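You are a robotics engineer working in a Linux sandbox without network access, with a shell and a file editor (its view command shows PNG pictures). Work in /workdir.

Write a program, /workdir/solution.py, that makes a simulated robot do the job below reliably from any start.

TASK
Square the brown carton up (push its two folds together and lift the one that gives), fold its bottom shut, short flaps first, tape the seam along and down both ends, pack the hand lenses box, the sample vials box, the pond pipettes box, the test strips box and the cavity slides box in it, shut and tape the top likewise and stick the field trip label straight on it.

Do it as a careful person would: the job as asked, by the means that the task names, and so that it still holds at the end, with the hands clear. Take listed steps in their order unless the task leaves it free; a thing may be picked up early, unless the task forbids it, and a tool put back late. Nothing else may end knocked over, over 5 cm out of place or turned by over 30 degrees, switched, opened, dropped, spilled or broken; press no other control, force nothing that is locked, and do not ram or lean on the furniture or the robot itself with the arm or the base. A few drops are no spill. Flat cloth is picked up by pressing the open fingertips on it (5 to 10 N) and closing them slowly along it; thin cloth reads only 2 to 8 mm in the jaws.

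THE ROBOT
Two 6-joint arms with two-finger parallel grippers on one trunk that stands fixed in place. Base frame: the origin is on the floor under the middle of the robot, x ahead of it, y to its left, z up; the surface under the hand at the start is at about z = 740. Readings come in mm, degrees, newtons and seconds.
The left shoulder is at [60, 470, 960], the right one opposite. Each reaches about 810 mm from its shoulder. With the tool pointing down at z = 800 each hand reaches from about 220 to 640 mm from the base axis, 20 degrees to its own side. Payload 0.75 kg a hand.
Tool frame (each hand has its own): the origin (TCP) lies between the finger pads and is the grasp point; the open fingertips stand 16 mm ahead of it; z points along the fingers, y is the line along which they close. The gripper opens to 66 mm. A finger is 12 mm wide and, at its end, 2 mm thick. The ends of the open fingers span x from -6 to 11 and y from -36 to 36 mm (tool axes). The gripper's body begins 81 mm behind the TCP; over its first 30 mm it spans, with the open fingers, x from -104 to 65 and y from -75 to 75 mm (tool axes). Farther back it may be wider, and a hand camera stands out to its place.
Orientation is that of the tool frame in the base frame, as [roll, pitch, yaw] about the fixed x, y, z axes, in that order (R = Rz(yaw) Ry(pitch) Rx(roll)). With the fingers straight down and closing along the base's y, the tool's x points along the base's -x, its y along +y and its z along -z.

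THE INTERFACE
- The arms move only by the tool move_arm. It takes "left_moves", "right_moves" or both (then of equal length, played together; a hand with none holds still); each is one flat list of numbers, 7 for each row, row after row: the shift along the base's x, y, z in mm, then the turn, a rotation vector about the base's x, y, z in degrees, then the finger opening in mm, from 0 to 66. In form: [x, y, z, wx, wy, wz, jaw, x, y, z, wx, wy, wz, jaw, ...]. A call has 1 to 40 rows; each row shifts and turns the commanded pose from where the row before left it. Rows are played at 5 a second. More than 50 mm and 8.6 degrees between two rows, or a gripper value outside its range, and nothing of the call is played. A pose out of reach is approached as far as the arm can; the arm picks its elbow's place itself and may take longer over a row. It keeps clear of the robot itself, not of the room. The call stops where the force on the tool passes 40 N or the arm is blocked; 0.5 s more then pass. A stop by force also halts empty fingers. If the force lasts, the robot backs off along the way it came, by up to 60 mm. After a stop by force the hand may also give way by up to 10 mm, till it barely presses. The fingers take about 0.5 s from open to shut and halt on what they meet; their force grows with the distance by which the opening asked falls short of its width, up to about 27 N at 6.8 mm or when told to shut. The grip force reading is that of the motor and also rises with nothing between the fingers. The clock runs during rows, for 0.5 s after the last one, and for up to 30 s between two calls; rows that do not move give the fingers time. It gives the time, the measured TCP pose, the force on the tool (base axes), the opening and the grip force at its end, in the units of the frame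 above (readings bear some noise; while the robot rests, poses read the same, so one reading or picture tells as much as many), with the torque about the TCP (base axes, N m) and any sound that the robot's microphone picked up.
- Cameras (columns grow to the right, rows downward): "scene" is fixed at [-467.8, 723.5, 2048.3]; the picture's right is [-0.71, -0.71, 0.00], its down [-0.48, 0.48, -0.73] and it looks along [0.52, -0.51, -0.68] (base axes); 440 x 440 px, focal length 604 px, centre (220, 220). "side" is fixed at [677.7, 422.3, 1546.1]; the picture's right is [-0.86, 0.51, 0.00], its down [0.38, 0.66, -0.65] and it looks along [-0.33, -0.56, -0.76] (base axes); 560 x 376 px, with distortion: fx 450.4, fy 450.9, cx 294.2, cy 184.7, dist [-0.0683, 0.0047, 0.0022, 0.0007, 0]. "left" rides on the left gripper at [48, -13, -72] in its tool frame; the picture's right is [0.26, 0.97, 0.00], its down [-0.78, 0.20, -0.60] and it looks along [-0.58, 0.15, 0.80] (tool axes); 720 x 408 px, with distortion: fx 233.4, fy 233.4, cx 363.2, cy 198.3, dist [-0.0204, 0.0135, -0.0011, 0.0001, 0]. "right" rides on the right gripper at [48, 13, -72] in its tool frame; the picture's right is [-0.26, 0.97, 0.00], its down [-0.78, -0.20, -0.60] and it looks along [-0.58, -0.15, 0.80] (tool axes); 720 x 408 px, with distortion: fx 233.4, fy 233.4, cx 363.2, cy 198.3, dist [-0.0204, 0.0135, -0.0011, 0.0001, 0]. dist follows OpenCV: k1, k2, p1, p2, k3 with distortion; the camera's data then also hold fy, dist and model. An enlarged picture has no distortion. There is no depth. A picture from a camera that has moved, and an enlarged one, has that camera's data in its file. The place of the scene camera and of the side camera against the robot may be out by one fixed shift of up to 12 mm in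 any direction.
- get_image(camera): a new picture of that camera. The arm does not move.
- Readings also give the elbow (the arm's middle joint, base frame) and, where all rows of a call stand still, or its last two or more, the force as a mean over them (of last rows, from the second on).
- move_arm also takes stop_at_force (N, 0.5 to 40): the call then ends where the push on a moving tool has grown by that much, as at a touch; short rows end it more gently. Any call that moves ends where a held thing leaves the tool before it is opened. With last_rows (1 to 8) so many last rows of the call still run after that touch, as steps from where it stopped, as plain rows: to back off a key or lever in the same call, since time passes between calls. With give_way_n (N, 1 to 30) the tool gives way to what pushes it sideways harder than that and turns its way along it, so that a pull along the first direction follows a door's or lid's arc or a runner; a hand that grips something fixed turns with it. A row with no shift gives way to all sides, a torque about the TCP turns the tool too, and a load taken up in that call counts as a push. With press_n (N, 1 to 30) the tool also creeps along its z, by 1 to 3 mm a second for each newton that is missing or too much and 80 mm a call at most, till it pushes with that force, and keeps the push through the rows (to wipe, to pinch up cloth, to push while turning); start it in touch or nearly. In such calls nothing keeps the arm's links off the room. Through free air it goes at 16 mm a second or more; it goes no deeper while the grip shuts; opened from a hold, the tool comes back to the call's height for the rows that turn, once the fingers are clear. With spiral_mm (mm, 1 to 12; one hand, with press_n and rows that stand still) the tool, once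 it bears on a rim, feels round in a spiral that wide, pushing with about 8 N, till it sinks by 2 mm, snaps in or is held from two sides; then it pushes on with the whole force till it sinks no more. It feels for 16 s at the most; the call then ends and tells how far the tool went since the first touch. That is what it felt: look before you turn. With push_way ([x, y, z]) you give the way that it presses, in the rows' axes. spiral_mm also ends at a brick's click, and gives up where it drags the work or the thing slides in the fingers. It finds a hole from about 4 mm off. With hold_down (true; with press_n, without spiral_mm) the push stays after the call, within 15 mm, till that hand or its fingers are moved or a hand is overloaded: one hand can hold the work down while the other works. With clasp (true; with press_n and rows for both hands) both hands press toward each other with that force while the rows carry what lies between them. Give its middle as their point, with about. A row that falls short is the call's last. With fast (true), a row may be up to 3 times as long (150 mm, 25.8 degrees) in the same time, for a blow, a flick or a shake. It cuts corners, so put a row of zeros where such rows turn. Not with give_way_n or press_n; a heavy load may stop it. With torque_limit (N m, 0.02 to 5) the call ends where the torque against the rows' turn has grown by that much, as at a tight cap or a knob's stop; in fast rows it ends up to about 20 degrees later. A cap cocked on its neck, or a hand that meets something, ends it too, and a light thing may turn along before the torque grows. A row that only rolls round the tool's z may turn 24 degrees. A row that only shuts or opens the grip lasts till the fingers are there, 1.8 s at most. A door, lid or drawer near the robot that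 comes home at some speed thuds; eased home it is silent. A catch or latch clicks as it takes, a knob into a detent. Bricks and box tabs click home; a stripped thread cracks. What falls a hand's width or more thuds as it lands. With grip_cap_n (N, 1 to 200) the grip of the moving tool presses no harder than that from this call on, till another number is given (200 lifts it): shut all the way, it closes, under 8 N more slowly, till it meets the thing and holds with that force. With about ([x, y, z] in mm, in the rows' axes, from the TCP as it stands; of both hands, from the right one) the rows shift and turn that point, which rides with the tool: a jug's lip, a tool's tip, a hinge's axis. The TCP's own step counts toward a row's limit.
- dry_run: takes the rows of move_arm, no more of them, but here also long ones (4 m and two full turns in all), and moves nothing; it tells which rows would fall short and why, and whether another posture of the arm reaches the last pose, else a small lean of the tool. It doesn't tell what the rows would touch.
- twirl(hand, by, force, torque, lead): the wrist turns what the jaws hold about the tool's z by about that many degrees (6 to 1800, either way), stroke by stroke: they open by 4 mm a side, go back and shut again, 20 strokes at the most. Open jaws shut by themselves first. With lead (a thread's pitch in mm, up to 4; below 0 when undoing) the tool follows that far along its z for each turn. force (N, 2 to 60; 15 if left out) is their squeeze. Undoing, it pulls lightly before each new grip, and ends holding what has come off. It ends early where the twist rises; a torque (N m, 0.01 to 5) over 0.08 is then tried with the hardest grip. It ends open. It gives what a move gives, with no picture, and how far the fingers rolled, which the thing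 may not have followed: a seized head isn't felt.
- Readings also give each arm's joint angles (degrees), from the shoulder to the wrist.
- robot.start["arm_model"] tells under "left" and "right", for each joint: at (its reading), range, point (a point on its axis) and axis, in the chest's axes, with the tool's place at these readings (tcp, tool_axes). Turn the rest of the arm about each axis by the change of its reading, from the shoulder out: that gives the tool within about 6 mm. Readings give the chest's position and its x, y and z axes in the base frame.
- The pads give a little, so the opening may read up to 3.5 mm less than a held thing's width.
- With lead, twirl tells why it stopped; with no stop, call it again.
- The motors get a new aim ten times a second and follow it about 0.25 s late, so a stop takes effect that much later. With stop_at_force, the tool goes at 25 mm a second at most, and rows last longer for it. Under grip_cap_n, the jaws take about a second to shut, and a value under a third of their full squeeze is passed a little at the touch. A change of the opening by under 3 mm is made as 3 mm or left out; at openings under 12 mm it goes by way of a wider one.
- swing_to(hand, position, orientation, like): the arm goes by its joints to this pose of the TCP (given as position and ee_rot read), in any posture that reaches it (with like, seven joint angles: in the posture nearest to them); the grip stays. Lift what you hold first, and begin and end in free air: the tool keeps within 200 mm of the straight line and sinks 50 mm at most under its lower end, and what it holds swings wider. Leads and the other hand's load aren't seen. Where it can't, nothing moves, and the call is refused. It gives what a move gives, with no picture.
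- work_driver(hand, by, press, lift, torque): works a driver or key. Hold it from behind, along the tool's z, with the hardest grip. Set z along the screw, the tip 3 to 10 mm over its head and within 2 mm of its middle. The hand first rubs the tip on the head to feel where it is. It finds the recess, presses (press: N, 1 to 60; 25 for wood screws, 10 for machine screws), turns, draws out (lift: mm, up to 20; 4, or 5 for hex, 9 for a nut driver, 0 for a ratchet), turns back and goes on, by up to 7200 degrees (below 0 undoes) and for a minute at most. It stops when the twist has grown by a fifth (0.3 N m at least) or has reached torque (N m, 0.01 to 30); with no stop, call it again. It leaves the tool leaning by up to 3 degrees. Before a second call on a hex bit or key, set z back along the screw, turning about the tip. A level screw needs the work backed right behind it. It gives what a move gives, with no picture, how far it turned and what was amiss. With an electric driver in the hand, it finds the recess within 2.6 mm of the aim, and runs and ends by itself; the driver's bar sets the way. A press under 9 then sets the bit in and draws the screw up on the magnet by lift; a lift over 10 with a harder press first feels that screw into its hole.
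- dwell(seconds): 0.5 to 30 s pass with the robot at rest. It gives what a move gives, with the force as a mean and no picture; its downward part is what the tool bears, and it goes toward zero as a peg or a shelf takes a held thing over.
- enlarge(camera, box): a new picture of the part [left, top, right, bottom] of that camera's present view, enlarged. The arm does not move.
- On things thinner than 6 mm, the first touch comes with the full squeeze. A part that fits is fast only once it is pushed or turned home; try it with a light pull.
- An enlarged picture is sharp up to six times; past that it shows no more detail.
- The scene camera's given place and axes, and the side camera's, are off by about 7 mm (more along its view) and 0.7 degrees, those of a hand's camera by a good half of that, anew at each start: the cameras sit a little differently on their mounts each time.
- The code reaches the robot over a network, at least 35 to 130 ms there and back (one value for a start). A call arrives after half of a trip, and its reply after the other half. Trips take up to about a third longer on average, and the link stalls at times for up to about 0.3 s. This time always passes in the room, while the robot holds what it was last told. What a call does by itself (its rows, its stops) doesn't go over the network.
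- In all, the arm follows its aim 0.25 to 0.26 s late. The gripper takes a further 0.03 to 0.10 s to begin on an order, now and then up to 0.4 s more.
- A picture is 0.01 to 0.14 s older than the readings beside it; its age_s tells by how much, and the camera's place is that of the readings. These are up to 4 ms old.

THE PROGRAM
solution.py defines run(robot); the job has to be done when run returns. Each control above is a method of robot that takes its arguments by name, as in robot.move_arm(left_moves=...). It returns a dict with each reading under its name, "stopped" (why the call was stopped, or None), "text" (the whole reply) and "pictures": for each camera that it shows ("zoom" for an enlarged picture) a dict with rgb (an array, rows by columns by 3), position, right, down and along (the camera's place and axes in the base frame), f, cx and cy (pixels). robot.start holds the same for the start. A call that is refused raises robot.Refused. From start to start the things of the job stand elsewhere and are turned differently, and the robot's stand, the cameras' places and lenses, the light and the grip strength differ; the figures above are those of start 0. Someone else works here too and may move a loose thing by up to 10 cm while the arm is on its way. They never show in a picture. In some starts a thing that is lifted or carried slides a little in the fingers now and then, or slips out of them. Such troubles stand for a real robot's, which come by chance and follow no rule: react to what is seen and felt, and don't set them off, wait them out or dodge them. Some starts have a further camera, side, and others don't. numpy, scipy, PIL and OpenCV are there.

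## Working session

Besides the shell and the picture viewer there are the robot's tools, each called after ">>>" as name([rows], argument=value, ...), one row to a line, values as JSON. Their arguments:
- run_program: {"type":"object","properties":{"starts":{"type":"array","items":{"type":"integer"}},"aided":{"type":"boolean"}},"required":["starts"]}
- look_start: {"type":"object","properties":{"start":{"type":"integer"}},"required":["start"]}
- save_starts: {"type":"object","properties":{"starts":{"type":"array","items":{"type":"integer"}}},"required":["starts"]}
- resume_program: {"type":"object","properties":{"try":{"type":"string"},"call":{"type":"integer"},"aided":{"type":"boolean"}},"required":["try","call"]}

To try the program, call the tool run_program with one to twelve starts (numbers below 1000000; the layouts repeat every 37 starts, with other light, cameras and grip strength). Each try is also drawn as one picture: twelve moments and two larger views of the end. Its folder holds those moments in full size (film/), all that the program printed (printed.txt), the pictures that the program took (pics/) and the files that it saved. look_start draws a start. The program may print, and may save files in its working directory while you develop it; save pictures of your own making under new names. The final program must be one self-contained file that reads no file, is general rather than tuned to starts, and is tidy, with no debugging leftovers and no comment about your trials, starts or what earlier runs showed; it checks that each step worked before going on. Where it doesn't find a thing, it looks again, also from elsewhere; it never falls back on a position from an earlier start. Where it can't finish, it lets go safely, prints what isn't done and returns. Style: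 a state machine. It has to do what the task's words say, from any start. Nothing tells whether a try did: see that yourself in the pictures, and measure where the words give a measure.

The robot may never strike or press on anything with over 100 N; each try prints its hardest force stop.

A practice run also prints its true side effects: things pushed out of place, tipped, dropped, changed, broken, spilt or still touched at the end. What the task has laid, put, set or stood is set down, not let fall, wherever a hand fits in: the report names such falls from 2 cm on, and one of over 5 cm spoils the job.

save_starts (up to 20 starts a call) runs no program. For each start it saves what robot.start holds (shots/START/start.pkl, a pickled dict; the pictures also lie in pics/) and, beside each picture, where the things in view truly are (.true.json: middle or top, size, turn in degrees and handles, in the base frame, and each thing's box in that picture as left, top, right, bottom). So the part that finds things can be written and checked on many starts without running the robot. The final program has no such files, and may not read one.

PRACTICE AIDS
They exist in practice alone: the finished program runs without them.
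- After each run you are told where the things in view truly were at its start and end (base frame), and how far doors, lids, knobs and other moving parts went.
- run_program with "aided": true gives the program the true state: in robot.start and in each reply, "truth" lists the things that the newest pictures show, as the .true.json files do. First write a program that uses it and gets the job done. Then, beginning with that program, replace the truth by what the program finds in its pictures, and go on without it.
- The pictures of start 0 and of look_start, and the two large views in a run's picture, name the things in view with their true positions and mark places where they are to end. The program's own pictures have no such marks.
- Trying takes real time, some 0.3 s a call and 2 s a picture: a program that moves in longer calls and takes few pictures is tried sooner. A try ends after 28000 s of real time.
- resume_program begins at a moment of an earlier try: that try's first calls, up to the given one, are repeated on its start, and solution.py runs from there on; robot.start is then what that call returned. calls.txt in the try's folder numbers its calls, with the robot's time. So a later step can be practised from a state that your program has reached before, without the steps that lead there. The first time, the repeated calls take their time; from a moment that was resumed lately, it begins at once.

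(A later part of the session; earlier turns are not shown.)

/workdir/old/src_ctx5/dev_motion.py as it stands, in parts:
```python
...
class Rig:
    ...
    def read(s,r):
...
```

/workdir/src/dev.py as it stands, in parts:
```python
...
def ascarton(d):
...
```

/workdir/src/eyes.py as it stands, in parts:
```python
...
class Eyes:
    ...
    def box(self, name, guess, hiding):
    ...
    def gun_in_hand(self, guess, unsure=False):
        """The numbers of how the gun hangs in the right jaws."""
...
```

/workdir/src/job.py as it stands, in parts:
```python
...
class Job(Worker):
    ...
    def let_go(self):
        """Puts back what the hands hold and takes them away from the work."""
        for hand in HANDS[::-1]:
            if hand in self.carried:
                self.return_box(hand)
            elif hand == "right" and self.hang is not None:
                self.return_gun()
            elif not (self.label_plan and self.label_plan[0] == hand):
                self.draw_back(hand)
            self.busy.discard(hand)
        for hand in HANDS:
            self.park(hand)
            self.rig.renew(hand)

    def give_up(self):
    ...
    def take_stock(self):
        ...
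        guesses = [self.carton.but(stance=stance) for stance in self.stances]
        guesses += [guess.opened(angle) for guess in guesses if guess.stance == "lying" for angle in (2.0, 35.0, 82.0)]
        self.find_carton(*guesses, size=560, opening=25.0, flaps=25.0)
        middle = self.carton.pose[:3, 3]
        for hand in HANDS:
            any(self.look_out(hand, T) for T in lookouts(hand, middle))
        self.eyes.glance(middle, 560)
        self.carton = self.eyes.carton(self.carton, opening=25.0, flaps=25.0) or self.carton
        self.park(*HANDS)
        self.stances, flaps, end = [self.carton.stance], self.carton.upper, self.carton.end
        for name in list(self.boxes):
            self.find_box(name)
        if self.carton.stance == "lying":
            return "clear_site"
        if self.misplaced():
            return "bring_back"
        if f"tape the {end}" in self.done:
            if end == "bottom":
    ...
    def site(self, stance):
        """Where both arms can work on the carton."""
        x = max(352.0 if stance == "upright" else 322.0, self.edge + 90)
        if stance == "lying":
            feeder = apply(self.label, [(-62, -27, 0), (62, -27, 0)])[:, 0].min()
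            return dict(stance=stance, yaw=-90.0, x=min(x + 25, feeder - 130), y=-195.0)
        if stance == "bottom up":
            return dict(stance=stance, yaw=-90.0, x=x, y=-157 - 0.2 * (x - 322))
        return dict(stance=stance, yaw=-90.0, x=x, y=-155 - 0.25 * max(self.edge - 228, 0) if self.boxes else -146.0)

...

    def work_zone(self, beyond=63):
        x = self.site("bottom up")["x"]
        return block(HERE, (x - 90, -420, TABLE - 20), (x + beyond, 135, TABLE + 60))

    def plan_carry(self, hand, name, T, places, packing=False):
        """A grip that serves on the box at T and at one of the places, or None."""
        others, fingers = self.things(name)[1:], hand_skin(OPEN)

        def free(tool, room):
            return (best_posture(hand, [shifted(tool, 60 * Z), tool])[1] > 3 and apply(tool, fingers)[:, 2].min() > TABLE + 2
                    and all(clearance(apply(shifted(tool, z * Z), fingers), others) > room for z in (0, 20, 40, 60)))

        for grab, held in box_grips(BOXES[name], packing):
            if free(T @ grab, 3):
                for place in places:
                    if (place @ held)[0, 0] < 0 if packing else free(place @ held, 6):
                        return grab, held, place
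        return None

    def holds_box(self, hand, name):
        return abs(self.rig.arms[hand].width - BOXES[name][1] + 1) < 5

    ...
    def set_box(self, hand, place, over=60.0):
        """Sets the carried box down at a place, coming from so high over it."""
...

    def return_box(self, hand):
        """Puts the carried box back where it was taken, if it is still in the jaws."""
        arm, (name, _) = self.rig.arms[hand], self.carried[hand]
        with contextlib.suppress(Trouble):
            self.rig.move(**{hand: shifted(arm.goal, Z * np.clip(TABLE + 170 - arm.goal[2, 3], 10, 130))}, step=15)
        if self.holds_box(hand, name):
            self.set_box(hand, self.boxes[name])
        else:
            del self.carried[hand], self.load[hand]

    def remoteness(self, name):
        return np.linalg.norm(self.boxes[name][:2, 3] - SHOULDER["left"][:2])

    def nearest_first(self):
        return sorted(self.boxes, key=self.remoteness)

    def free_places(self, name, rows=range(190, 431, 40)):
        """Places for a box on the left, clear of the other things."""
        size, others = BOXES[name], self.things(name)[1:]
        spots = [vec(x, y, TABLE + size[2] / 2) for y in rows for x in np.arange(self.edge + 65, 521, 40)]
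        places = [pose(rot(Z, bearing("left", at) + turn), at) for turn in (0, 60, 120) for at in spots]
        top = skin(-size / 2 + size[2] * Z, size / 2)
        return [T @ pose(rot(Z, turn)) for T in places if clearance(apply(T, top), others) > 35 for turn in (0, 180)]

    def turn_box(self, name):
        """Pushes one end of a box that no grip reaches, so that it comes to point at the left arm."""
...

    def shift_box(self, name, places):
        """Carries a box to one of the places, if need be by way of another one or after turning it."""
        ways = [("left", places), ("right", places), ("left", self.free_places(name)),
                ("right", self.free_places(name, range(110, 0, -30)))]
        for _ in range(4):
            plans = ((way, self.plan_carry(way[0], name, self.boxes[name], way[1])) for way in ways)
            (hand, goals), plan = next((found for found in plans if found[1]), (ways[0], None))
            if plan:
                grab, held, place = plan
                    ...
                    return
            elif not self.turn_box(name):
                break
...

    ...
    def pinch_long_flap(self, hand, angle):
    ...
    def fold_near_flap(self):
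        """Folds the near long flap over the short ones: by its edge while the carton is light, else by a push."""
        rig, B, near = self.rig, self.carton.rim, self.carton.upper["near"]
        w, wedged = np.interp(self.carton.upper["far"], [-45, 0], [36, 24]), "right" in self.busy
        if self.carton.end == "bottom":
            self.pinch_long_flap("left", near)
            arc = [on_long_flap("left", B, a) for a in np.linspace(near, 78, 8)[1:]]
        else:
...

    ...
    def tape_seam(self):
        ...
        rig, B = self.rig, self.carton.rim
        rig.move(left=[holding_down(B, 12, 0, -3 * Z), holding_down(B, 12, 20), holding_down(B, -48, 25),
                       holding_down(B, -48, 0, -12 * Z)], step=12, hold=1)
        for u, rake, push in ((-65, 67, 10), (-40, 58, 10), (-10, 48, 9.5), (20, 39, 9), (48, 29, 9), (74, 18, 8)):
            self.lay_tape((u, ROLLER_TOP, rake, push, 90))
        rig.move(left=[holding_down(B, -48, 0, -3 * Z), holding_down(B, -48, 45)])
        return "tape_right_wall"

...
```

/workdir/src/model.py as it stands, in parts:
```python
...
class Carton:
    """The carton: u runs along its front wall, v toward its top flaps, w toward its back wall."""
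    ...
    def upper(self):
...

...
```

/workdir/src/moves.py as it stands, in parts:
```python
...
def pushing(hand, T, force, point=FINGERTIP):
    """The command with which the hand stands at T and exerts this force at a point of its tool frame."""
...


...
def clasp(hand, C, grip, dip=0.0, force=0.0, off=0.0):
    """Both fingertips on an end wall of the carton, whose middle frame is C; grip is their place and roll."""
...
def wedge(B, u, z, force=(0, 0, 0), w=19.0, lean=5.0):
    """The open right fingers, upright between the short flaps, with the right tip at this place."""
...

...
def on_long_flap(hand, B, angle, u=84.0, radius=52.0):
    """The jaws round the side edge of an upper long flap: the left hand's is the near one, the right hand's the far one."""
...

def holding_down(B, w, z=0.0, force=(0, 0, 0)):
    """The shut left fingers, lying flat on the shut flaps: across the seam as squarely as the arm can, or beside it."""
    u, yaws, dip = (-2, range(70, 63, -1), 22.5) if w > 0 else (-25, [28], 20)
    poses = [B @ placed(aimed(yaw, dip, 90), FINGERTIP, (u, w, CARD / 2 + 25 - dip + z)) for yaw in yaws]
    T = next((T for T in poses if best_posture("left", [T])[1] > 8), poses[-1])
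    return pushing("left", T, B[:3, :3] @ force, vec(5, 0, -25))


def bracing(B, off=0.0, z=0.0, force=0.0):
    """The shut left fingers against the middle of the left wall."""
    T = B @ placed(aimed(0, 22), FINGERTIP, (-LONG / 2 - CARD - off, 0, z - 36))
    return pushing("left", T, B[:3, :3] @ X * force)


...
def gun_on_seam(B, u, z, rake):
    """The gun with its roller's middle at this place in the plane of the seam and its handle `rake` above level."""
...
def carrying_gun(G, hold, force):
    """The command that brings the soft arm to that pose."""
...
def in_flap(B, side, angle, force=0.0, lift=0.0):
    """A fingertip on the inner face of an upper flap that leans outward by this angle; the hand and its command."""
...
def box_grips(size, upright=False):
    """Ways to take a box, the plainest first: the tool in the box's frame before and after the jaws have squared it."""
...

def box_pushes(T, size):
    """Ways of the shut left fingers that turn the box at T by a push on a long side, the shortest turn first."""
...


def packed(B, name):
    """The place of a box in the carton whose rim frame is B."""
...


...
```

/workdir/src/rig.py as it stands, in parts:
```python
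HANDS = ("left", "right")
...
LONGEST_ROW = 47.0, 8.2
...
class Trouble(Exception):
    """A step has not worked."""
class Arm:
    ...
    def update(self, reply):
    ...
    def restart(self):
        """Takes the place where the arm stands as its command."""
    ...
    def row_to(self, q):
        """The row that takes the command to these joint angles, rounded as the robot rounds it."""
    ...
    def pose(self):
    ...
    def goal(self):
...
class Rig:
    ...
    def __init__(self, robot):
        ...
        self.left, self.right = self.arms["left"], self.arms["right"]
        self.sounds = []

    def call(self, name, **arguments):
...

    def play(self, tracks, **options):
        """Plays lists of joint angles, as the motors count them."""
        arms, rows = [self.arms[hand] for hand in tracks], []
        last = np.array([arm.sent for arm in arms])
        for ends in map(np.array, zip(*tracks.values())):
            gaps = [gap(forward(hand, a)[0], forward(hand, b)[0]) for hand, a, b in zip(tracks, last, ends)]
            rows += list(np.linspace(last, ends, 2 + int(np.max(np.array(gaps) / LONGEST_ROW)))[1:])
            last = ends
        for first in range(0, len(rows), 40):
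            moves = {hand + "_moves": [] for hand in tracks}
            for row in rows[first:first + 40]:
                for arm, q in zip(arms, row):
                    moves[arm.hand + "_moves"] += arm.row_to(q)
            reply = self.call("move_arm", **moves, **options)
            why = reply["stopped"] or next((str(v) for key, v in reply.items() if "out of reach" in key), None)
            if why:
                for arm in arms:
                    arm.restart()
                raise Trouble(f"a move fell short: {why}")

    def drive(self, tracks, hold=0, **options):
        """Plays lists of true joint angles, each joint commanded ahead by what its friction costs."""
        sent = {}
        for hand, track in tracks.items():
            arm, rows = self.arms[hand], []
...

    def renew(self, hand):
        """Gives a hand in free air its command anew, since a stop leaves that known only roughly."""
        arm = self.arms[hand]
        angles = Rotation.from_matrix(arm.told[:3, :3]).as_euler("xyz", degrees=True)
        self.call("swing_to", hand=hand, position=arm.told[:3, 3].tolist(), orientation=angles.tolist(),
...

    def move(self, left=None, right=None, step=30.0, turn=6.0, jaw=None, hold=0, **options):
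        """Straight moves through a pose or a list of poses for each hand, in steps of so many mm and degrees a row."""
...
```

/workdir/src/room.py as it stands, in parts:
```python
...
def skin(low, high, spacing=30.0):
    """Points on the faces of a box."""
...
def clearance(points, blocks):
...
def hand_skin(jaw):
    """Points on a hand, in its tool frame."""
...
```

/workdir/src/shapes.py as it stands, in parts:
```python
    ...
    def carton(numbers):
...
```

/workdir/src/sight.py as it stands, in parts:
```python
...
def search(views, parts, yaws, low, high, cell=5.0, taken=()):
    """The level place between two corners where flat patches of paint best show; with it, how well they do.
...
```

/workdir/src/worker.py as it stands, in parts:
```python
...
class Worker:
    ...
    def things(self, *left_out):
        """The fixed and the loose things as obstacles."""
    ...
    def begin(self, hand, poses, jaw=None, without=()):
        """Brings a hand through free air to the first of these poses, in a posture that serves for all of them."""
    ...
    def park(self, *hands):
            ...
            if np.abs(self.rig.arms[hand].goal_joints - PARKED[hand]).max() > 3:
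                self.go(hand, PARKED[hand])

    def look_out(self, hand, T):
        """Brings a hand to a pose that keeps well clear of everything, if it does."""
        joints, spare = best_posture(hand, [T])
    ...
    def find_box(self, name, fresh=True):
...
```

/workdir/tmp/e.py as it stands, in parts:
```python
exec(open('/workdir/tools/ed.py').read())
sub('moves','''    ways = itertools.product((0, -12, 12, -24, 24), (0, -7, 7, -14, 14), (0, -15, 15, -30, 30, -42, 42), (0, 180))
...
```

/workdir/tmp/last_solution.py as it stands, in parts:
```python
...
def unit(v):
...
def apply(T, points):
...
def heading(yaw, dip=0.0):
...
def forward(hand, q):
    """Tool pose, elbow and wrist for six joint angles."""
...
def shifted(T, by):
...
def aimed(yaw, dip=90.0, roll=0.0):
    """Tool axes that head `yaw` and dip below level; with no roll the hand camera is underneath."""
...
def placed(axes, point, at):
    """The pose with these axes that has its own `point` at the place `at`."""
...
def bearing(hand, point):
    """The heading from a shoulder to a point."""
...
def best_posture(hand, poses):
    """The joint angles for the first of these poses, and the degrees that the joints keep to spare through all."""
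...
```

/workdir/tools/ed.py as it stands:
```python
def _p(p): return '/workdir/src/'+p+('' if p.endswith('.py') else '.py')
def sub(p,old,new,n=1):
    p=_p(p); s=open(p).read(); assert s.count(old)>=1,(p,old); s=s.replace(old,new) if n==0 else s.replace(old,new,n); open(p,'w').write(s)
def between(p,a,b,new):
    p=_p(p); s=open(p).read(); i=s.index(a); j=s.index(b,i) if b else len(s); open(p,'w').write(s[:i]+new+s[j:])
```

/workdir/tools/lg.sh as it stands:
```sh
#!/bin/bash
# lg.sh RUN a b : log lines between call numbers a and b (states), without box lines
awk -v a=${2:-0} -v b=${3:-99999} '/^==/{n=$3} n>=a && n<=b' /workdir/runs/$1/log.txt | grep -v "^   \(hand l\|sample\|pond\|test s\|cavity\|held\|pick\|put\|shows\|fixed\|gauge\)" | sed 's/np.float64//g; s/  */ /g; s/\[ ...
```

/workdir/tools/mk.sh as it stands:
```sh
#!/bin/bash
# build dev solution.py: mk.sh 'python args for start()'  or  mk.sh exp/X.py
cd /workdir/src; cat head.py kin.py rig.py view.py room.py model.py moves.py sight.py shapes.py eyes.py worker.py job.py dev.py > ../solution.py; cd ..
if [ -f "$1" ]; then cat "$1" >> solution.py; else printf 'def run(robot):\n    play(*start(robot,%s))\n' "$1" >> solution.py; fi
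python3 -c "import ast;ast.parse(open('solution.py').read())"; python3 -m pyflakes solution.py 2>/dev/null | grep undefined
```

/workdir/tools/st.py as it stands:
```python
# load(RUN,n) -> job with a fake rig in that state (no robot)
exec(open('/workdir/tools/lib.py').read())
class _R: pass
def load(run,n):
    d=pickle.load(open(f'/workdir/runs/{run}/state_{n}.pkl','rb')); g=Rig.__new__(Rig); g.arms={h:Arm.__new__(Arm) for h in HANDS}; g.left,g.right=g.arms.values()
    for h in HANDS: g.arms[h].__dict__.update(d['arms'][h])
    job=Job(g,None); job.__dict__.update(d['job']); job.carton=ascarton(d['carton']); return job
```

```bash
cd /workdir && cp -r src old/src_ctx12a && cat > tmp/e1.py <<'E'
exec(open('/workdir/tools/ed.py').read())
between('moves','def holding_down(','def bracing(','''def holding_down(B, w, z=0.0, force=(0, 0, 0)):
    """The shut left fingers, lying flat on the shut flaps, across the seam as squarely as the arm can."""
    poses = [B @ placed(aimed(yaw, 22.5, 90), FINGERTIP, (-2, w, CARD / 2 + 2.5 + z)) for yaw in range(70, 63, -1)]
    T = next((T for T in poses if best_posture("left", [T])[1] > 8), poses[-1])
    return pushing("left", T, B[:3, :3] @ force, vec(5, 0, -25))


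def beside_seam(B, z=0.0, force=0.0):
    """The shut left fingertips on the near flap, out of the gun's way."""
    return pushing("left", B @ placed(aimed(31, 28, 90), FINGERTIP, (-25, -52, CARD / 2 + 1 + z)), -force * Z)


''')
sub('job','''        rig.move(left=[holding_down(B, 12, 0, -3 * Z), holding_down(B, 12, 20), holding_down(B, -48, 25),
                       holding_down(B, -48, 0, -12 * Z)], step=12, hold=1)''','''        rig.move(left=[holding_down(B, 12, 0, -3 * Z), holding_down(B, 12, 20), beside_seam(B, 25), beside_seam(B, 0, 11)],
                 step=12, hold=1)''')
sub('job','rig.move(left=[holding_down(B, -48, 0, -3 * Z), holding_down(B, -48, 45)])','rig.move(left=[beside_seam(B, 0, 3), beside_seam(B, 45)])')

between('moves','def box_pushes(','def packed(','''def box_pulls(T, size):
    """Ways to draw the box at T nearer with the shut left fingers on its top: their poses, and the shift of the box."""
    top = apply(T, size[2] / 2 * Z)
    for length, swerve, dip in itertools.product((90, 55), (0, 25, -25, 50, -50), (55, 45, 35)):
        axes, shift = aimed(bearing("left", top), dip, 90), -length * heading(bearing("left", top) + swerve)
        over, first, last = (placed(axes, FINGERTIP, at) for at in (top + 45 * Z, top, top + shift))
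        yield [over, first, pushing("left", first, -7 * Z), pushing("left", last, 4 * unit(shift) - 7 * Z),
               last, shifted(last, 45 * Z)], shift


''')
between('job','    def plan_carry(','    def holds_box(','''    def has_room(self, hand, name, tool, room):
        """Whether the open hand gets down to this pose, between the things round a box."""
        others, fingers = self.things(name)[1:], hand_skin(OPEN)
        return (best_posture(hand, [shifted(tool, 60 * Z), tool])[1] > 3 and apply(tool, fingers)[:, 2].min() > TABLE + 2
                and all(clearance(apply(shifted(tool, z * Z), fingers), others) > room for z in (0, 20, 40, 60)))

    def plan_carry(self, hand, name, T, places, packing=False):
        """A grip that serves on the box at T and at one of the places, or None."""
        for grab, held in box_grips(BOXES[name], packing):
            if self.has_room(hand, name, T @ grab, 3):
                for place in places:
                    if (place @ held)[0, 0] < 0 if packing else self.has_room(hand, name, place @ held, 6):
                        return grab, held, place
        return None

''')
between('job','    def return_box(','    def remoteness(','''    def return_box(self, hand):
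        """Puts the carried box down, if it is still in the jaws: where it was taken, or else at a free place."""
        arm, (name, held) = self.rig.arms[hand], self.carried[hand]
        free = (T for T in self.free_places(name, hand) if self.has_room(hand, name, T @ held, 6))
        for place in itertools.chain([self.boxes[name]], itertools.islice(free, 0, 9, 3)):
            with contextlib.suppress(Trouble):
                self.rig.move(**{hand: shifted(arm.goal, Z * np.clip(TABLE + 170 - arm.goal[2, 3], 10, 130))}, step=15)
            with contextlib.suppress(Trouble):
                self.set_box(hand, place)
            if hand not in self.carried or not self.holds_box(hand, name):
                self.carried.pop(hand, None)
                self.load.pop(hand, None)
                return
        raise Trouble(f"the {name} box cannot be set down")

''')
between('job','    def free_places(','    def shift_box(','''    def free_places(self, name, hand="left"):
        """Places for a box on the left, within reach of this hand and clear of the other things."""
        size, others = BOXES[name], self.things(name)[1:]
        rows = range(190, 431, 40) if hand == "left" else range(110, 0, -30)
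        spots = [vec(x, y, TABLE + size[2] / 2) for y in rows for x in np.arange(self.edge + 65, 521, 40)]
        places = [pose(rot(Z, bearing("left", at) + turn), at) for turn in (0, 60, 120) for at in spots]
        top = skin(-size / 2 + size[2] * Z, size / 2)
        return [T @ pose(rot(Z, turn)) for T in places if clearance(apply(T, top), others) > 35 for turn in (0, 180)]

    def pull_box(self, name):
        """Draws a box that no grip reaches toward the left arm, with the fingertips on its top."""
        T, size, others = self.boxes[name], BOXES[name], self.things(name)[1:]
        sides = apply(T, skin(-size / 2, size / 2, 15.0))
        for way, shift in box_pulls(T, size):
            lane = np.vstack([sides + share * shift for share in np.linspace(0.15, 1, 6)])
            if (clearance(lane, others) > 6 and best_posture("left", way)[1] > 0
                    and min(clearance(apply(P, hand_skin(SHUT)), others) for P in way) > 2):
                self.park("right")
                self.begin("left", way, SHUT)
                self.rig.move(left=way[1:3], step=6, hold=1)
                self.rig.move(left=way[3:], step=8)
                self.boxes[name] = shifted(T, 0.8 * shift)
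                self.find_box(name)
                return True
        return False

''')
sub('job','''if need be by way of another one or after turning it."""
        ways = [("left", places), ("right", places), ("left", self.free_places(name)),
                ("right", self.free_places(name, range(110, 0, -30)))]
''','''if need be by way of another one or after drawing it nearer."""
        ways = [(hand, places) for hand in HANDS] + [(hand, self.free_places(name, hand)) for hand in HANDS]
''')
sub('job','self.turn_box(name)','self.pull_box(name)')
E
python3 tmp/e1.py; grep -n "def box(" -A22 src/eyes.py; grep -n "== " runs/116_start28/log.txt | head -20; tools/lg.sh 116_start28 120 175 | head -50
```

```text
105:    def box(self, name, guess, hiding):
106-        def fits():
107-            if guess is not None:
108-                yield fit_box(self.seen, name, guess, hiding, trust=3.0)
109-            taken = list(hiding)
110-            for region in ([] if guess is None else [round_about(guess[:2, 3])]) + [ANYWHERE["box"]] * 3:
111-                T = search_box(self.seen, name, *region, taken)
112-                yield fit_box(self.seen, name, T, hiding)
113-                taken.append(block(T, -BOXES[name] / 2, BOXES[name] / 2))
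114-
115-        fit = self.first_good(fits(), 25, 0.55, 2.5)
116-        return fit and fit.pose
117-
118-    def level_thing(self, kind, guess):
119-        """The gun or the label as it lies."""
120-        looks, seek, spread = {"gun": (GUN_LOOKS, search_gun, 1.0), "label": (LABEL_LOOKS, search_label, 1.5)}[kind]
121-
122-        def fits():
123-            if guess is not None:
124-                yield fit_level(self.seen, looks, guess, (20, 20, 15, spread))
125-            yield fit_level(self.seen, looks, seek(self.seen, *ANYWHERE[kind]), (20, 20, 15, spread))
126-
127-        fit = self.first_good(fits(), 40, 0.33 if kind == "label" else 0.4, 2.0)
1:== survey 0 t0
15:== clear_site 38 t0
39:== take_stock 120 t0
49:== clear_site 152 t0
54:== take_stock 165 t0
62:== clear_site 195 t0
65:== take_stock 196 t0
73:== clear_site 223 t0
76:== take_stock 224 t0
84:== clear_site 253 t0
87:== take_stock 254 t0
95:== clear_site 281 t0
98:== give_up 282 t0
== take_stock 120 t0
 C #126 Rscsi 420 0.94 d0.8 ly [378. -316.6 -93.8 2.3] [0 0 0 0] | err [1.5 0.8 -0.1 0.3] [0 0 0 0] 
 C #132 LRscsi 546 0.91 d0.8 ly [378.6 -316.9 -93.7 1.9] [0 0 0 0] | err [2. 0.5 0. -0.1] [0 0 0 0] 
 lookout sample vials box left
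== clear_site 152 t0
!! TROUBLE clear_site 164 no hand gets at the sample vials box
 PEEK 165 Bb=0 Bt=0 Bw=178 Ft=0 Lt=0 Rb=-0 Rw=2
== take_stock 165 t0
 C #172 Rscsi 420 0.95 d0.8 ly [378.1 -316.7 -93.8 2.3] [0 0 0 0] | err [1.5 0.7 -0.2 0.3] [0 0 0 0] 
 C #178 LRscsi 564 0.94 d0.8 ly [379.1 -316.7 -93.7 1.9] [0 0 0 0] | err [2.5 0.6 0.1 -0.1] [0 0 0 0] 
```

```bash
cd /workdir && cat > tmp/e2.py <<'E'
exec(open('/workdir/tools/ed.py').read())
sub('job','''            if (clearance(lane, others) > 6 and best_posture''','''            if (clearance(lane, others) > 6 and lane[:, 0].min() > self.edge + 10 and best_posture''')
E
python3 tmp/e2.py; tools/mk.sh "'116_start28',152,box=1,halt=3,peek=1,stop='drag_carton'"; sed -n 49,62p runs/116_start28/log.txt | cut -c1-200
```

```text
== clear_site 152 t0
   sample vials #158 LRscsi 142 0.91 d0.8 [648.2  38.2 757.   85.5] | err [ 1.3  0.1  0.  -0.4] 
   sample vials #164 LRscsi 175 0.88 d0.8 [668.8  33.8 757.   68.8] | err [1.9 0.8 0.  0.9] 
!! TROUBLE clear_site 164 no hand gets at the sample vials box
   PEEK 165 Bb=0 Bt=0 Bw=178 Ft=0 Lt=0 Rb=-0 Rw=2
== take_stock 165 t0
   C #172 Rscsi 420 0.95 d0.8 ly [ 378.1 -316.7  -93.8    2.3] [0 0 0 0] | err [ 1.5  0.7 -0.2  0.3] [0 0 0 0] 
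   C #178 LRscsi 564 0.94 d0.8 ly [ 379.1 -316.7  -93.7    1.9] [0 0 0 0] | err [ 2.5  0.6  0.1 -0.1] [0 0 0 0] 
   hand lenses  #182 scsi 112 0.90 d1.3 [284.7 192.7 756.  128.7] | err [-0.6  0.9  0.  -0.2] 
   sample vials #186 LRscsi 172 0.92 d1.0 [669.2  35.  757.   68.7] | err [2.2 1.9 0.  0.8] 
   pond pipette #189 Lscsi 161 0.93 d0.8 [404.1 190.7 754.  140.8] | err [-0.1 -0.9  0.  -0. ] 
   test strips  #192 Lscsi 116 0.95 d1.1 [485.7 230.  753.  150.9] | err [ 0.4 -0.4  0.   0.1] 
   cavity slide #195 Lscsi 59 1.00 d1.3 [283.5 312.9 751.  145. ] | err [-1.   0.1  0.   0.2] 
== clear_site 195 t0
```

>>> resume_program(try="116_start28", call=152, aided=true)

```text
start 28: the program ran to its end; ended at 214 s after 29 calls; force stops 0; side effects: none; picture: runs/118_start28/film.png
truly, at the start (base frame, mm): brown carton middle [382.0, -246.0, 743.0], turned -94.0 degrees; hand lenses box middle [283.0, 63.0, 756.0], turned 154.0 degrees; brown carton inside top [342.0, -244.0, 815.0], turned -94.0 degrees; sample vials box middle [558.0, -19.0, 757.0], turned 58.0 degrees; pond pipettes box middle [432.0, 147.0, 754.0], turned 123.0 degrees; test strips box middle [289.0, -74.0, 754.0], turned -157.0 degrees; cavity slides box middle [406.0, -23.0, 751.0], turned -62.0 degrees; field trip label middle [664.0, -135.0, 815.0], turned -104.0 degrees; brown carton front bottom flap middle [301.0, -241.0, 743.0], turned to 0.0 degrees (shut 90.0, open 0.0); brown carton left wall middle [384.0, -211.0, 750.0], turned to 2.0 degrees (shut 90.0, open 0.0); brown carton left bottom flap middle [307.0, -206.0, 750.0], turned to 0.0 degrees (shut 90.0, open 0.0); brown carton back wall middle [373.0, -386.0, 752.0], turned to 178.0 degrees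 (shut 90.0, open 0.0); brown carton back bottom flap middle [292.0, -381.0, 752.0], turned to 0.0 degrees (shut 90.0, open 0.0); brown carton left top flap middle [461.0, -216.0, 750.0], turned to 0.0 degrees (shut 90.0, open 0.0); brown carton front top flap middle [463.0, -251.0, 743.0], turned to 0.0 degrees (shut 90.0, open 0.0); brown carton right wall middle [371.0, -421.0, 746.0], turned to 2.0 degrees (shut 90.0, open 0.0)
truly, at the end (base frame, mm): brown carton middle [382.0, -246.0, 743.0], turned -94.0 degrees; hand lenses box middle [285.0, 193.0, 756.0], turned 129.0 degrees; brown carton inside top [342.0, -244.0, 815.0], turned -94.0 degrees; sample vials box middle [403.0, 351.0, 757.0], turned 161.0 degrees; pond pipettes box middle [404.0, 193.0, 754.0], turned 141.0 degrees; test strips box middle [485.0, 232.0, 753.0], turned 151.0 degrees; cavity slides box middle [284.0, 314.0, 751.0], turned 145.0 degrees; field trip label middle [664.0, -135.0, 815.0], turned -104.0 degrees; brown carton right bottom flap middle [294.0, -416.0, 746.0], turned to -0.0 degrees (shut 90.0, open 0.0); brown carton right wall middle [371.0, -421.0, 746.0], turned to 2.0 degrees (shut 90.0, open 0.0); brown carton back bottom flap middle [292.0, -381.0, 752.0], turned to 0.0 degrees (shut 90.0, open 0.0); brown carton back wall middle [373.0, -386.0, 752.0], turned to 178.0 degrees (shut 90.0, open 0.0); brown carton back top flap middle [454.0, -391.0, 752.0], turned to 0.0 degrees (shut 90.0, open 0.0); red tape gun middle [476.0, -650.0, 769.0], turned 7.0 degrees; brown carton front bottom flap middle [301.0, -241.0, 743.0], turned to 0.0 degrees (shut 90.0, open 0.0); brown carton left bottom flap middle [307.0, -206.0, 750.0], turned to 0.0 degrees (shut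 90.0, open 0.0)
truly, parts that move: brown carton front bottom flap turns from 90 (shut) to 0 (open) degrees: 0 at the start, 0 to 0 on the way, 0 at the end; brown carton left wall turns from 90 (shut) to 0 (open) degrees: 2 at the start, 2 to 2 on the way, 2 at the end; brown carton left bottom flap turns from 90 (shut) to 0 (open) degrees: 0 at the start, 0 to 0 on the way, 0 at the end; brown carton back wall turns from 90 (shut) to 0 (open) degrees: 178 at the start, 178 to 178 on the way, 178 at the end; brown carton back bottom flap turns from 90 (shut) to 0 (open) degrees: 0 at the start, 0 to 0 on the way, 0 at the end; brown carton left top flap turns from 90 (shut) to 0 (open) degrees: 0 at the start, 0 to 0 on the way, 0 at the end; brown carton front top flap turns from 90 (shut) to 0 (open) degrees: 0 at the start, 0 to 0 on the way, 0 at the end; brown carton right wall turns from 90 (shut) to 0 (open) degrees: 2 at the start, 2 to 2 on the way, 2 at the end
```

```bash
cd /workdir && cut -c1-200 runs/118_start28/log.txt; python3 tools/vs.py 118_start28 4 330 152-182
```

```text
== clear_site 152 t0
   sample vials #158 Lscsi 96 0.93 d1.0 [540.6  99.4 757.   56.6] | err [ 1.5 -0.9  0.  -1.3] 
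   sample vials #162 Lscsi 116 0.94 d0.9 [540.1  99.8 757.   56.7] | err [ 1.  -0.5  0.  -1.1] 
   BOX 165 w 65.5 e [-0.6 -0.  21.8] F [-1.8  1.5  3.5] q [ 38.3  59.2  43.6  -0.6  70.5 -84.8] in tool [ 5.2 -3.6 41.1] 57.88 0
   pick sample vials [-1.1 -0.4 -0.4]
   BOX 168 w 65.5 e [-1.1 -0.4 -0.4] F [0.1 0.  3.6] q [ 38.4  60.9  44.5  -0.7  67.8 -84.5] in tool [ 5.8 -0.8 19. ] 57.88 0
   held #172 L 75 0.96 d1.4 [-1.5 -1.4  9.4  0.   0.   0. ] | true [-2.2 -0.6  5.6] 7
   put sample vials [-3.   0.5  0.4]
   sample vials #180 Lscsi 116 0.83 d0.8 [403.2 351.  757.  161.3] | err [-0.3  1.4  0.   0.4] 
== drag_carton 181 t214
```

```bash
cd /workdir && cat > tmp/e3.py <<'E'
exec(open('/workdir/tools/ed.py').read())
between('rig','    def play(self','    def drive(','''    def play(self, tracks, **options):
        """Plays lists of joint angles, as the motors count them; it bears with rows that fall a little short."""
        arms, rows = [self.arms[hand] for hand in tracks], []
        last = np.array([arm.sent for arm in arms])
        for ends in map(np.array, zip(*tracks.values())):
            gaps = [gap(forward(hand, a)[0], forward(hand, b)[0]) for hand, a, b in zip(tracks, last, ends)]
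            rows += list(np.linspace(last, ends, 2 + int(np.max(np.array(gaps) / LONGEST_ROW)))[1:])
            last = ends
        moves = {arm.hand + "_moves": [arm.row_to(row[k]) for row in rows] for k, arm in enumerate(arms)}
        played, lacking = 0, 0.0
        while played < len(rows):
            reply = self.call("move_arm", **{key: sum(part[played:played + 40], []) for key, part in moves.items()}, **options)
            why = next((str(value) for key, value in reply.items() if "out of reach" in key), "")
            short = re.search(r"row (\\d+).*short by ([\\d.]+) mm and ([\\d.]+) degrees", why)
            if why:
                lacking += max(float(short[2]), 2 * float(short[3]), 1.0) if short else np.inf
                self.adrift.update(tracks)
            if reply["stopped"] or lacking > 8:
                for arm in arms:
                    arm.restart()
                raise Trouble(f"a move fell short: {reply['stopped'] or why}")
            played += int(short[1]) if short else 40

''')
sub('rig','''        self.sounds = []
''','''        self.sounds, self.adrift = [], set()
''')
sub('rig','''since a stop leaves that known only roughly."""
        arm = self.arms[hand]
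''','''since a move that falls short leaves that known only roughly."""
        arm = self.arms[hand]
        self.adrift.discard(hand)
''')
sub('rig','''            if reply["stopped"] or lacking > 8:
''','''            if reply["stopped"] or lacking > 8:
                self.adrift.update(tracks)
''')
sub('worker','''                self.go(hand, PARKED[hand])
''','''                self.go(hand, PARKED[hand])
            if hand in self.rig.adrift:
                self.rig.renew(hand)
''')
sub('job','''        for hand in HANDS:
            self.park(hand)
            self.rig.renew(hand)
''','''        self.park(*HANDS)
''')
sub('rig','''            if why:
                lacking += max(float(short[2]), 2 * float(short[3]), 1.0) if short else np.inf
                self.adrift.update(tracks)
            if reply["stopped"] or lacking > 8:
                self.adrift.update(tracks)
''','''            if why or reply["stopped"]:
                lacking += max(float(short[2]), 2 * float(short[3]), 1.0) if short and not reply["stopped"] else np.inf
                self.adrift.update(tracks)
            if lacking > 8:
''')
E
python3 tmp/e3.py; sed -n '/def play/,/def drive/p' src/rig.py; python3 tmp/n1.py
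```

```text
    def play(self, tracks, **options):
        """Plays lists of joint angles, as the motors count them; it bears with rows that fall a little short."""
        arms, rows = [self.arms[hand] for hand in tracks], []
        last = np.array([arm.sent for arm in arms])
        for ends in map(np.array, zip(*tracks.values())):
            gaps = [gap(forward(hand, a)[0], forward(hand, b)[0]) for hand, a, b in zip(tracks, last, ends)]
            rows += list(np.linspace(last, ends, 2 + int(np.max(np.array(gaps) / LONGEST_ROW)))[1:])
            last = ends
        moves = {arm.hand + "_moves": [arm.row_to(row[k]) for row in rows] for k, arm in enumerate(arms)}
        played, lacking = 0, 0.0
        while played < len(rows):
            reply = self.call("move_arm", **{key: sum(part[played:played + 40], []) for key, part in moves.items()}, **options)
            why = next((str(value) for key, value in reply.items() if "out of reach" in key), "")
            short = re.search(r"row (\d+).*short by ([\d.]+) mm and ([\d.]+) degrees", why)
            if why or reply["stopped"]:
                lacking += max(float(short[2]), 2 * float(short[3]), 1.0) if short and not reply["stopped"] else np.inf
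                self.adrift.update(tracks)
            if lacking > 8:
                for arm in arms:
                    arm.restart()
                raise Trouble(f"a move fell short: {reply['stopped'] or why}")
            played += int(short[1]) if short else 40

    def drive(self, tracks, hold=0, **options):
331 -136 15 180 -17/  3/ 94 -12/  8/ 88   9/ 19/ 93  28/ 30/ 82  24/ 35/ 61  22/ 27/ 54  27/ 21/ 47   8.0
331 -136 22 180 -13/ -3/ 94  -1/  1/ 89  20/ 18/ 93  33/ 30/ 81  32/ 37/ 58  36/ 27/ 52  36/ 20/ 47   1.0
331 -136 30 180  -3/ 12/ 95  10/  2/ 89  29/ 16/ 92  35/ 19/ 81  43/ 38/ 52  56/ 26/ 49  38/ 18/ 46   -87.0
331 -136 15 0 -15/  2/ 94  -3/  7/ 88  18/ -2/ 93  35/ 15/ 82  49/ 36/ 60  56/ 27/ 54  35/ 21/ 47   -111.0
331 -136 25 0  -2/  3/ 95  11/ -5/ 89  30/ -4/ 93  40/ 24/ 81  62/ 38/ 56  64/ 26/ 49  38/ 18/ 46   -121.0
345 -150 15 180   2/ 19/ 94  10/ 24/ 88  21/ 35/ 93  39/ 37/ 82  55/ 31/ 61  52/ 22/ 54  33/ 17/ 47   17.0
345 -150 22 180   4/ 12/ 94  10/ 20/ 89  26/ 31/ 93  48/ 33/ 81  69/ 32/ 58  57/ 21/ 53  36/ 15/ 47   15.0
345 -150 30 180   3/  0/ 95  11/ 13/ 89  36/ 19/ 92  60/ 25/ 81  81/ 33/ 52  64/ 19/ 49  38/ 11/ 46   11.0
345 -150 15 0   3/ 18/ 94  10/ 11/ 88  25/  2/ 93  46/ 25/ 82  79/ 31/ 60  56/ 22/ 54  35/ 16/ 47   -120.0
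345 -150 25 0   3/  7/ 95  12/ 13/ 89  36/ 10/ 93  60/ 29/ 81  91/ 33/ 56  64/ 20/ 49  38/ 12/ 46   -131.0
358 -170 15 180   7/ 16/ 94  15/ 22/ 88  27/ 33/ 93  43/ 34/ 81  55/ 29/ 61  52/ 20/ 54  33/ 15/ 47   15.0
358 -170 22 180   6/  8/ 94  15/ 17/ 89  31/ 27/ 93  52/ 30/ 81  69/ 30/ 58  57/ 19/ 53  36/ 13/ 47   13.0
358 -170 30 180   6/ -5/ 95  16/  9/ 89  39/ 15/ 92  63/ 22/ 81  85/ 30/ 52  64/ 17/ 49  38/  9/ 46   9.0
358 -170 15 0   6/ 15/ 94  16/ 11/ 88  30/  3/ 93  50/ 26/ 81  86/ 29/ 60  56/ 20/ 54  35/ 14/ 47   -122.0
358 -170 25 0   6/  3/ 95  16/ 13/ 89  39/ 11/ 93  63/ 26/ 81  97/ 30/ 56  64/ 18/ 49  38/ 10/ 46   -133.0
370 -150 15 180  37/ 35/ 94  47/ 35/ 88  58/ 35/ 93  63/ 33/ 82  55/ 26/ 61  52/ 17/ 54  33/ 11/ 47   11.0
370 -150 22 180  35/ 33/ 95  48/ 36/ 89  65/ 36/ 93  80/ 36/ 81  69/ 27/ 59  57/ 15/ 53  36/  8/ 47   8.0
370 -150 30 180  36/ 26/ 95  48/ 24/ 89  67/ 26/ 92  89/ 33/ 81  87/ 27/ 52  64/ 11/ 49  38/  2/ 46   2.0
370 -150 15 0  35/ 13/ 94  48/  0/ 88  64/ 13/ 93  81/ 34/ 82  91/ 26/ 60  56/ 16/ 54  35/ 10/ 47   -131.0
370 -150 25 0  37/ 15/ 95  48/ -1/ 89  67/ 23/ 93  89/ 37/ 81 104/ 27/ 56  64/ 13/ 49  38/  4/ 47   -142.0
```

```bash
cd /workdir && cat > tmp/e4.py <<'E'
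exec(open('/workdir/tools/ed.py').read())
sub('job','''        self.park(*HANDS)

    def give_up''','''        self.rig.adrift.update(HANDS)
        self.park(*HANDS)

    def give_up''')
E
python3 tmp/e4.py; cat > tmp/n2.py <<'E'
exec(open('/workdir/tools/st.py').read())
def olf(hand,B,angle,u=84.,radius=52.,dip=15,roll=180):
    hinge = B @ pose(rot(Z, 90 - 90 * SIDE[hand])) @ pose(rot(X, angle), (0, SHORT / 2 + 2, 0))
    return hinge @ placed(aimed(180, dip, roll), FINGERTIP, (u, 0, radius))
for run in sorted(glob.glob('/workdir/runs/1[01]*_start*')):
    fs=sorted(glob.glob(run+'/state_*.pkl'),key=lambda f:int(f.split('_')[-1][:-4])); ds=[pickle.load(open(f,'rb')) for f in fs]
    for d,nx in zip(ds,ds[1:]):
        if d['state']=='fold_near_flap' and d['carton']['stance']=='upright':
            C=ascarton(d['carton']); B=C.rim; a=C.upper['near']; row=[]; N=ascarton(nx['carton'])
            for dip,u,r in ((15,84,52),(20,84,52),(20,88,46)):
                way=[olf('left',B,a,150,65,dip),olf('left',B,a,125,r,dip),olf('left',B,a,u,r,dip)]
                row.append('%3.0f,%3.0f,%3.0f/%3.0f'%(*[clearance(apply(T,hand_skin(44)),FIXTURES) for T in way],best_posture('left',way+[olf('left',B,b,u,r,dip) for b in (30,78)])[1]))
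            print(run.split('/')[-1],d['n'],'e%.0f'%d['job']['edge'],vec(C.x,C.y,C.yaw),'%.0f'%a,*row,'moved',vec(N.x-C.x,N.y-C.y,N.yaw-C.yaw))
E
python3 tmp/n2.py
```

```text
101_start3 1167 e231 [ 337.8 -157.4  -88.5] -32  -4, -7, -6/ 13   3, -6, -5/  8   3, -6, -5/  9 moved [ 2.5 -0.1 -0.6]
108_start13 727 e174 [ 330.  -170.1  -84.6] -31  -2,-13,-13/  1   5, -6, -6/ -4   5,-11,-11/ -4 moved [ 1.3  3.2 -0.6]
108_start24 787 e175 [ 343.7 -144.7  -91.1] -27   9, 11, 10/ 18  12,  9,  9/ 16  12, 10,  9/ 17 moved [ 42.4 -10.2 -21.1]
108_start27 849 e181 [ 347.5 -141.8  -90.5] -32   6,  6,  6/ 18   6,  6,  6/ 17   6,  7,  7/ 17 moved [ 3.1 -1.4 -1.5]
108_start42 701 e122 [ 337.7 -139.7  -89.3] -34  -6, -4, -3/ 15   1, -5, -5/ 10   1, -5, -5/ 11 moved [11.3 -2.8 -2. ]
116_start0 671 e168 [ 335.6 -144.6  -89.5] -29   1, -3, -3/ 17   8, -3, -3/ 14   8, -3, -3/ 14 moved [ 6.5 -1.5 -1.3]
116_start2 940 e118 [ 343.3 -145.   -88.5] -37  -7, -3, -3/ 12  -4, -5, -5/  6  -4, -4, -3/  7 moved [ 4.3 -3.  -2.3]
116_start31 632 e225 [ 347.3 -143.   -90.8] -38   5,  2,  1/ 17   2,  1,  1/ 12   2,  1,  1/ 13 moved [ 1.8 -3.3 -1. ]
116_start35 733 e168 [ 331.9 -138.   -86.6] -29   1,-11,-11/ 10   8, -3, -3/  5   8, -9, -9/  6 moved [ 40.9  -0.6 -20.8]
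116_start35 818 e168 [ 352.6 -144.3  -91.9] 0  55, 45, 44/ 17  62, 51, 50/ 15  62, 47, 46/ 16 moved [ 4.9 -2.1 -0.8]
```

```bash
cd /workdir && cat > tmp/n3.py <<'E'
exec(open('/workdir/tools/st.py').read())
hold=gun_in_hand(22)
print('x yaw: nearpinch(-35) clr/margin, farpinch, hold, beside, brace, wedge, gunL, gunTop, gunR, clasps')
for x in (335,345,355,365,375):
  for y,yaw in ((-146,-90),(-140,-86),(-155,-94)):
    C=Carton('upright',x,y,yaw); B=C.rim; m=lambda h,w:'%3.0f'%best_posture(h,w)[1]
    way=[on_long_flap('left',B,-35,150,65),on_long_flap('left',B,-35)]
    g=lambda *s:[carrying_gun(gun_on_seam(B,*t),hold,0*Z) for t in s]
    print(x,y,yaw,'%3.0f'%min(clearance(apply(T,hand_skin(44)),FIXTURES) for T in way),m('left',way+[on_long_flap('left',B,a) for a in (30,78)]),
      m('right',[on_long_flap('right',B,-45,150,65)]+[on_long_flap('right',B,a) for a in (-45,30,78)]),
      m('left',[holding_down(B,12,65),holding_down(B,12,0,-12*Z)]),m('left',[holding_down(B,12,20),beside_seam(B,25),beside_seam(B,0,11)]),m('left',[bracing(B,25,60),bracing(B,0,0,7)]),
      m('right',[wedge(B,150,30,w=33),wedge(B,33,-31,w=33),wedge(B,33,-29,w=36,lean=12)]),
      m('right',g((-90,60,55),(-146,25,64),(-121,-46,83),(-121,0,78))),m('right',g((-90,14,75),(-10,14,48),(97,14,13))),m('right',g((97,14,13),(121,-29,16),(121,-51,24),(123,-54,62),(181,20,70))),
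      *[m(h,[clasp(h,C.pose,(14,0,13),12)]) for h in HANDS],
      *[m(h,[in_flap(B,s,a) for a in (-28,20,80)]) for h,s in (('left','near'),('right','far'))])
E
python3 tmp/n3.py; python3 tmp/c3.py 116_start0 116_start35 2>&1 | tail -40 | cut -c1-220
```

```text
x yaw: nearpinch(-35) clr/margin, farpinch, hold, beside, brace, wedge, gunL, gunTop, gunR, clasps
335 -146 -90  -6  15  29   8  12  25  34  40  31  32  22  15  30  33
335 -140 -86 -14   5  26   7  10  19  32  41  35  35  24  19  29  31
335 -155 -94   1  16  31   8  10  24  35  40  27  28  20  11  29  36
345 -146 -90  -0  17  28   7  11  26  32  40  33  34  21  17  29  32
345 -140 -86  -8   7  25   7  10  21  31  42  36  36  23  21  29  29
345 -155 -94  11  15  30   8   9  23  34  40  29  30  19  13  28  34
355 -146 -90   7  17  27   7  11  25  31  41  35  36  21  19  28  30
355 -140 -86  -4   9  24   7   9  23  30  42  36  36  22  22  28  28
355 -155 -94  20  14  29   7   9  23  33  40  30  31  18  15  27  32
365 -146 -90  16  16  25   7  10  24  30  40  36  37  20  20  27  28
365 -140 -86   1  11  22   6   9  24  28  41  36  36  22  24  28  26
365 -155 -94  26  13  28   7   8  22  31  40  32  33  18  17  26  31
375 -146 -90  24  16  24   6   9  23  28  38  37  37  19  22  26  26
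375 -140 -86  11  13  21   7   8  26  27  39  36  36  21  26  27  24
375 -155 -94  34  12  27   7   7  21  30  38  34  34  17  18  25  29
116_start0: 
    bo x322 brace -1,1,1 short -5,-1,0 near_ 0,2,1 fetch -0,-3,1 tape_ 1,1,1 check 4,-0,1 
    up x352 splay -5,2,-1 short -18,0,0 near_ -16,1,1 fetch -14,1,-1 tape_ -14,-0,-1 check -10,-1,-1 
116_start35: 
    bo x322 brace -1,0,-0 short 1,2,2 near_ 1,15,2 fetch -2,11,2 tape_ -7,12,2 check 2,12,2 
    up x352 splay -4,3,-0 short -22,10,3 near_ -20,8,3 bring 23,8,-17 short 3,2,-1 near_ 1,2,-2 fetch 2,-0,-2 tape_ 1,-1,-3 check 5,-1,-2 fetch 32,-0,-2 tape_ 30,-1,-2 check 34,-1,-2 bring 47,-2,-2 fetch 3,0,-3 tape_ 1,-
```

```bash
cd /workdir && cat > tmp/e5.py <<'E'
exec(open('/workdir/tools/ed.py').read())
sub('job','x = max(352.0 if stance == "upright" else 322.0, self.edge + 90)','x = max(370.0 if stance == "upright" else 322.0, self.edge + 90)')
sub('job','return dict(stance=stance, yaw=-90.0, x=x, y=-155 - 0.25','return dict(stance=stance, yaw=-91.5, x=x, y=-155 - 0.25')
sub('job','def work_zone(self, beyond=63):','def work_zone(self, beyond=80):')
sub('job','''by its edge while the carton is light, else by a push."""''','''by its edge where the hand has room, else by a push."""''')
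sub('job','''        if self.carton.end == "bottom":
            self.pinch_long_flap("left", near)''','''        if clearance(apply(on_long_flap("left", B, near), hand_skin(44)), FIXTURES) > 1:
            self.pinch_long_flap("left", near)''')
E
python3 tmp/e5.py; cat tools/fakes.sh; (time tools/fakes.sh) 2>&1 | tail -50 | cut -c1-200
```

```text
#!/bin/bash
cd /workdir; A=(${@:-$(seq 0 36)}); n=$((${#A[@]}/2))
(python3 tools/fake.py ${A[@]:0:$n} > tmp/f1.txt 2>&1 & python3 tools/fake.py ${A[@]:$n} > tmp/f2.txt 2>&1; wait); cat tmp/f1.txt tmp/f2.txt | grep -E "^[0-9 ]|Error" | cut -c1-170; cat tmp/f1.txt tmp/f2.txt | grep -c "job is done"
0 TROUBLE tape_left_wall the tape does not take on the seam
1 TROUBLE tape_left_wall the tape does not take on the seam
2 TROUBLE tape_left_wall the tape does not take on the seam
3 TROUBLE tape_left_wall the tape does not take on the seam
4 TROUBLE tape_left_wall the tape does not take on the seam
5 TROUBLE tape_left_wall the tape does not take on the seam
6 TROUBLE tape_left_wall the tape does not take on the seam
7 TROUBLE tape_left_wall the tape does not take on the seam
8 TROUBLE tape_left_wall the tape does not take on the seam
9 TROUBLE tape_left_wall the tape does not take on the seam
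10 TROUBLE tape_left_wall the tape does not take on the seam
11 TROUBLE tape_left_wall the tape does not take on the seam
12 TROUBLE tape_left_wall the tape does not take on the seam
13 TROUBLE tape_left_wall the tape does not take on the seam
14 TROUBLE tape_left_wall the tape does not take on the seam
15 TROUBLE tape_left_wall the tape does not take on the seam
16 TROUBLE tape_left_wall the tape does not take on the seam
17 TROUBLE tape_left_wall the tape does not take on the seam
18 TROUBLE tape_left_wall the tape does not take on the seam
19 TROUBLE tape_left_wall the tape does not take on the seam
20 TROUBLE tape_left_wall the tape does not take on the seam
21 TROUBLE tape_left_wall the tape does not take on the seam
22 TROUBLE tape_left_wall the tape does not take on the seam
23 TROUBLE tape_left_wall the tape does not take on the seam
24 TROUBLE tape_left_wall the tape does not take on the seam
25 TROUBLE tape_left_wall the tape does not take on the seam
26 TROUBLE tape_left_wall the tape does not take on the seam
27 TROUBLE tape_left_wall the tape does not take on the seam
28 TROUBLE tape_left_wall the tape does not take on the seam
29 TROUBLE tape_left_wall the tape does not take on the seam
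30 TROUBLE tape_left_wall the tape does not take on the seam
31 TROUBLE tape_left_wall the tape does not take on the seam
32 TROUBLE tape_left_wall the tape does not take on the seam
33 TROUBLE tape_left_wall the tape does not take on the seam
34 TROUBLE tape_left_wall the tape does not take on the seam
35 TROUBLE tape_left_wall the tape does not take on the seam
36 TROUBLE tape_left_wall the tape does not take on the seam
0

real	0m45.553s
user	1m23.660s
sys	0m0.128s
```

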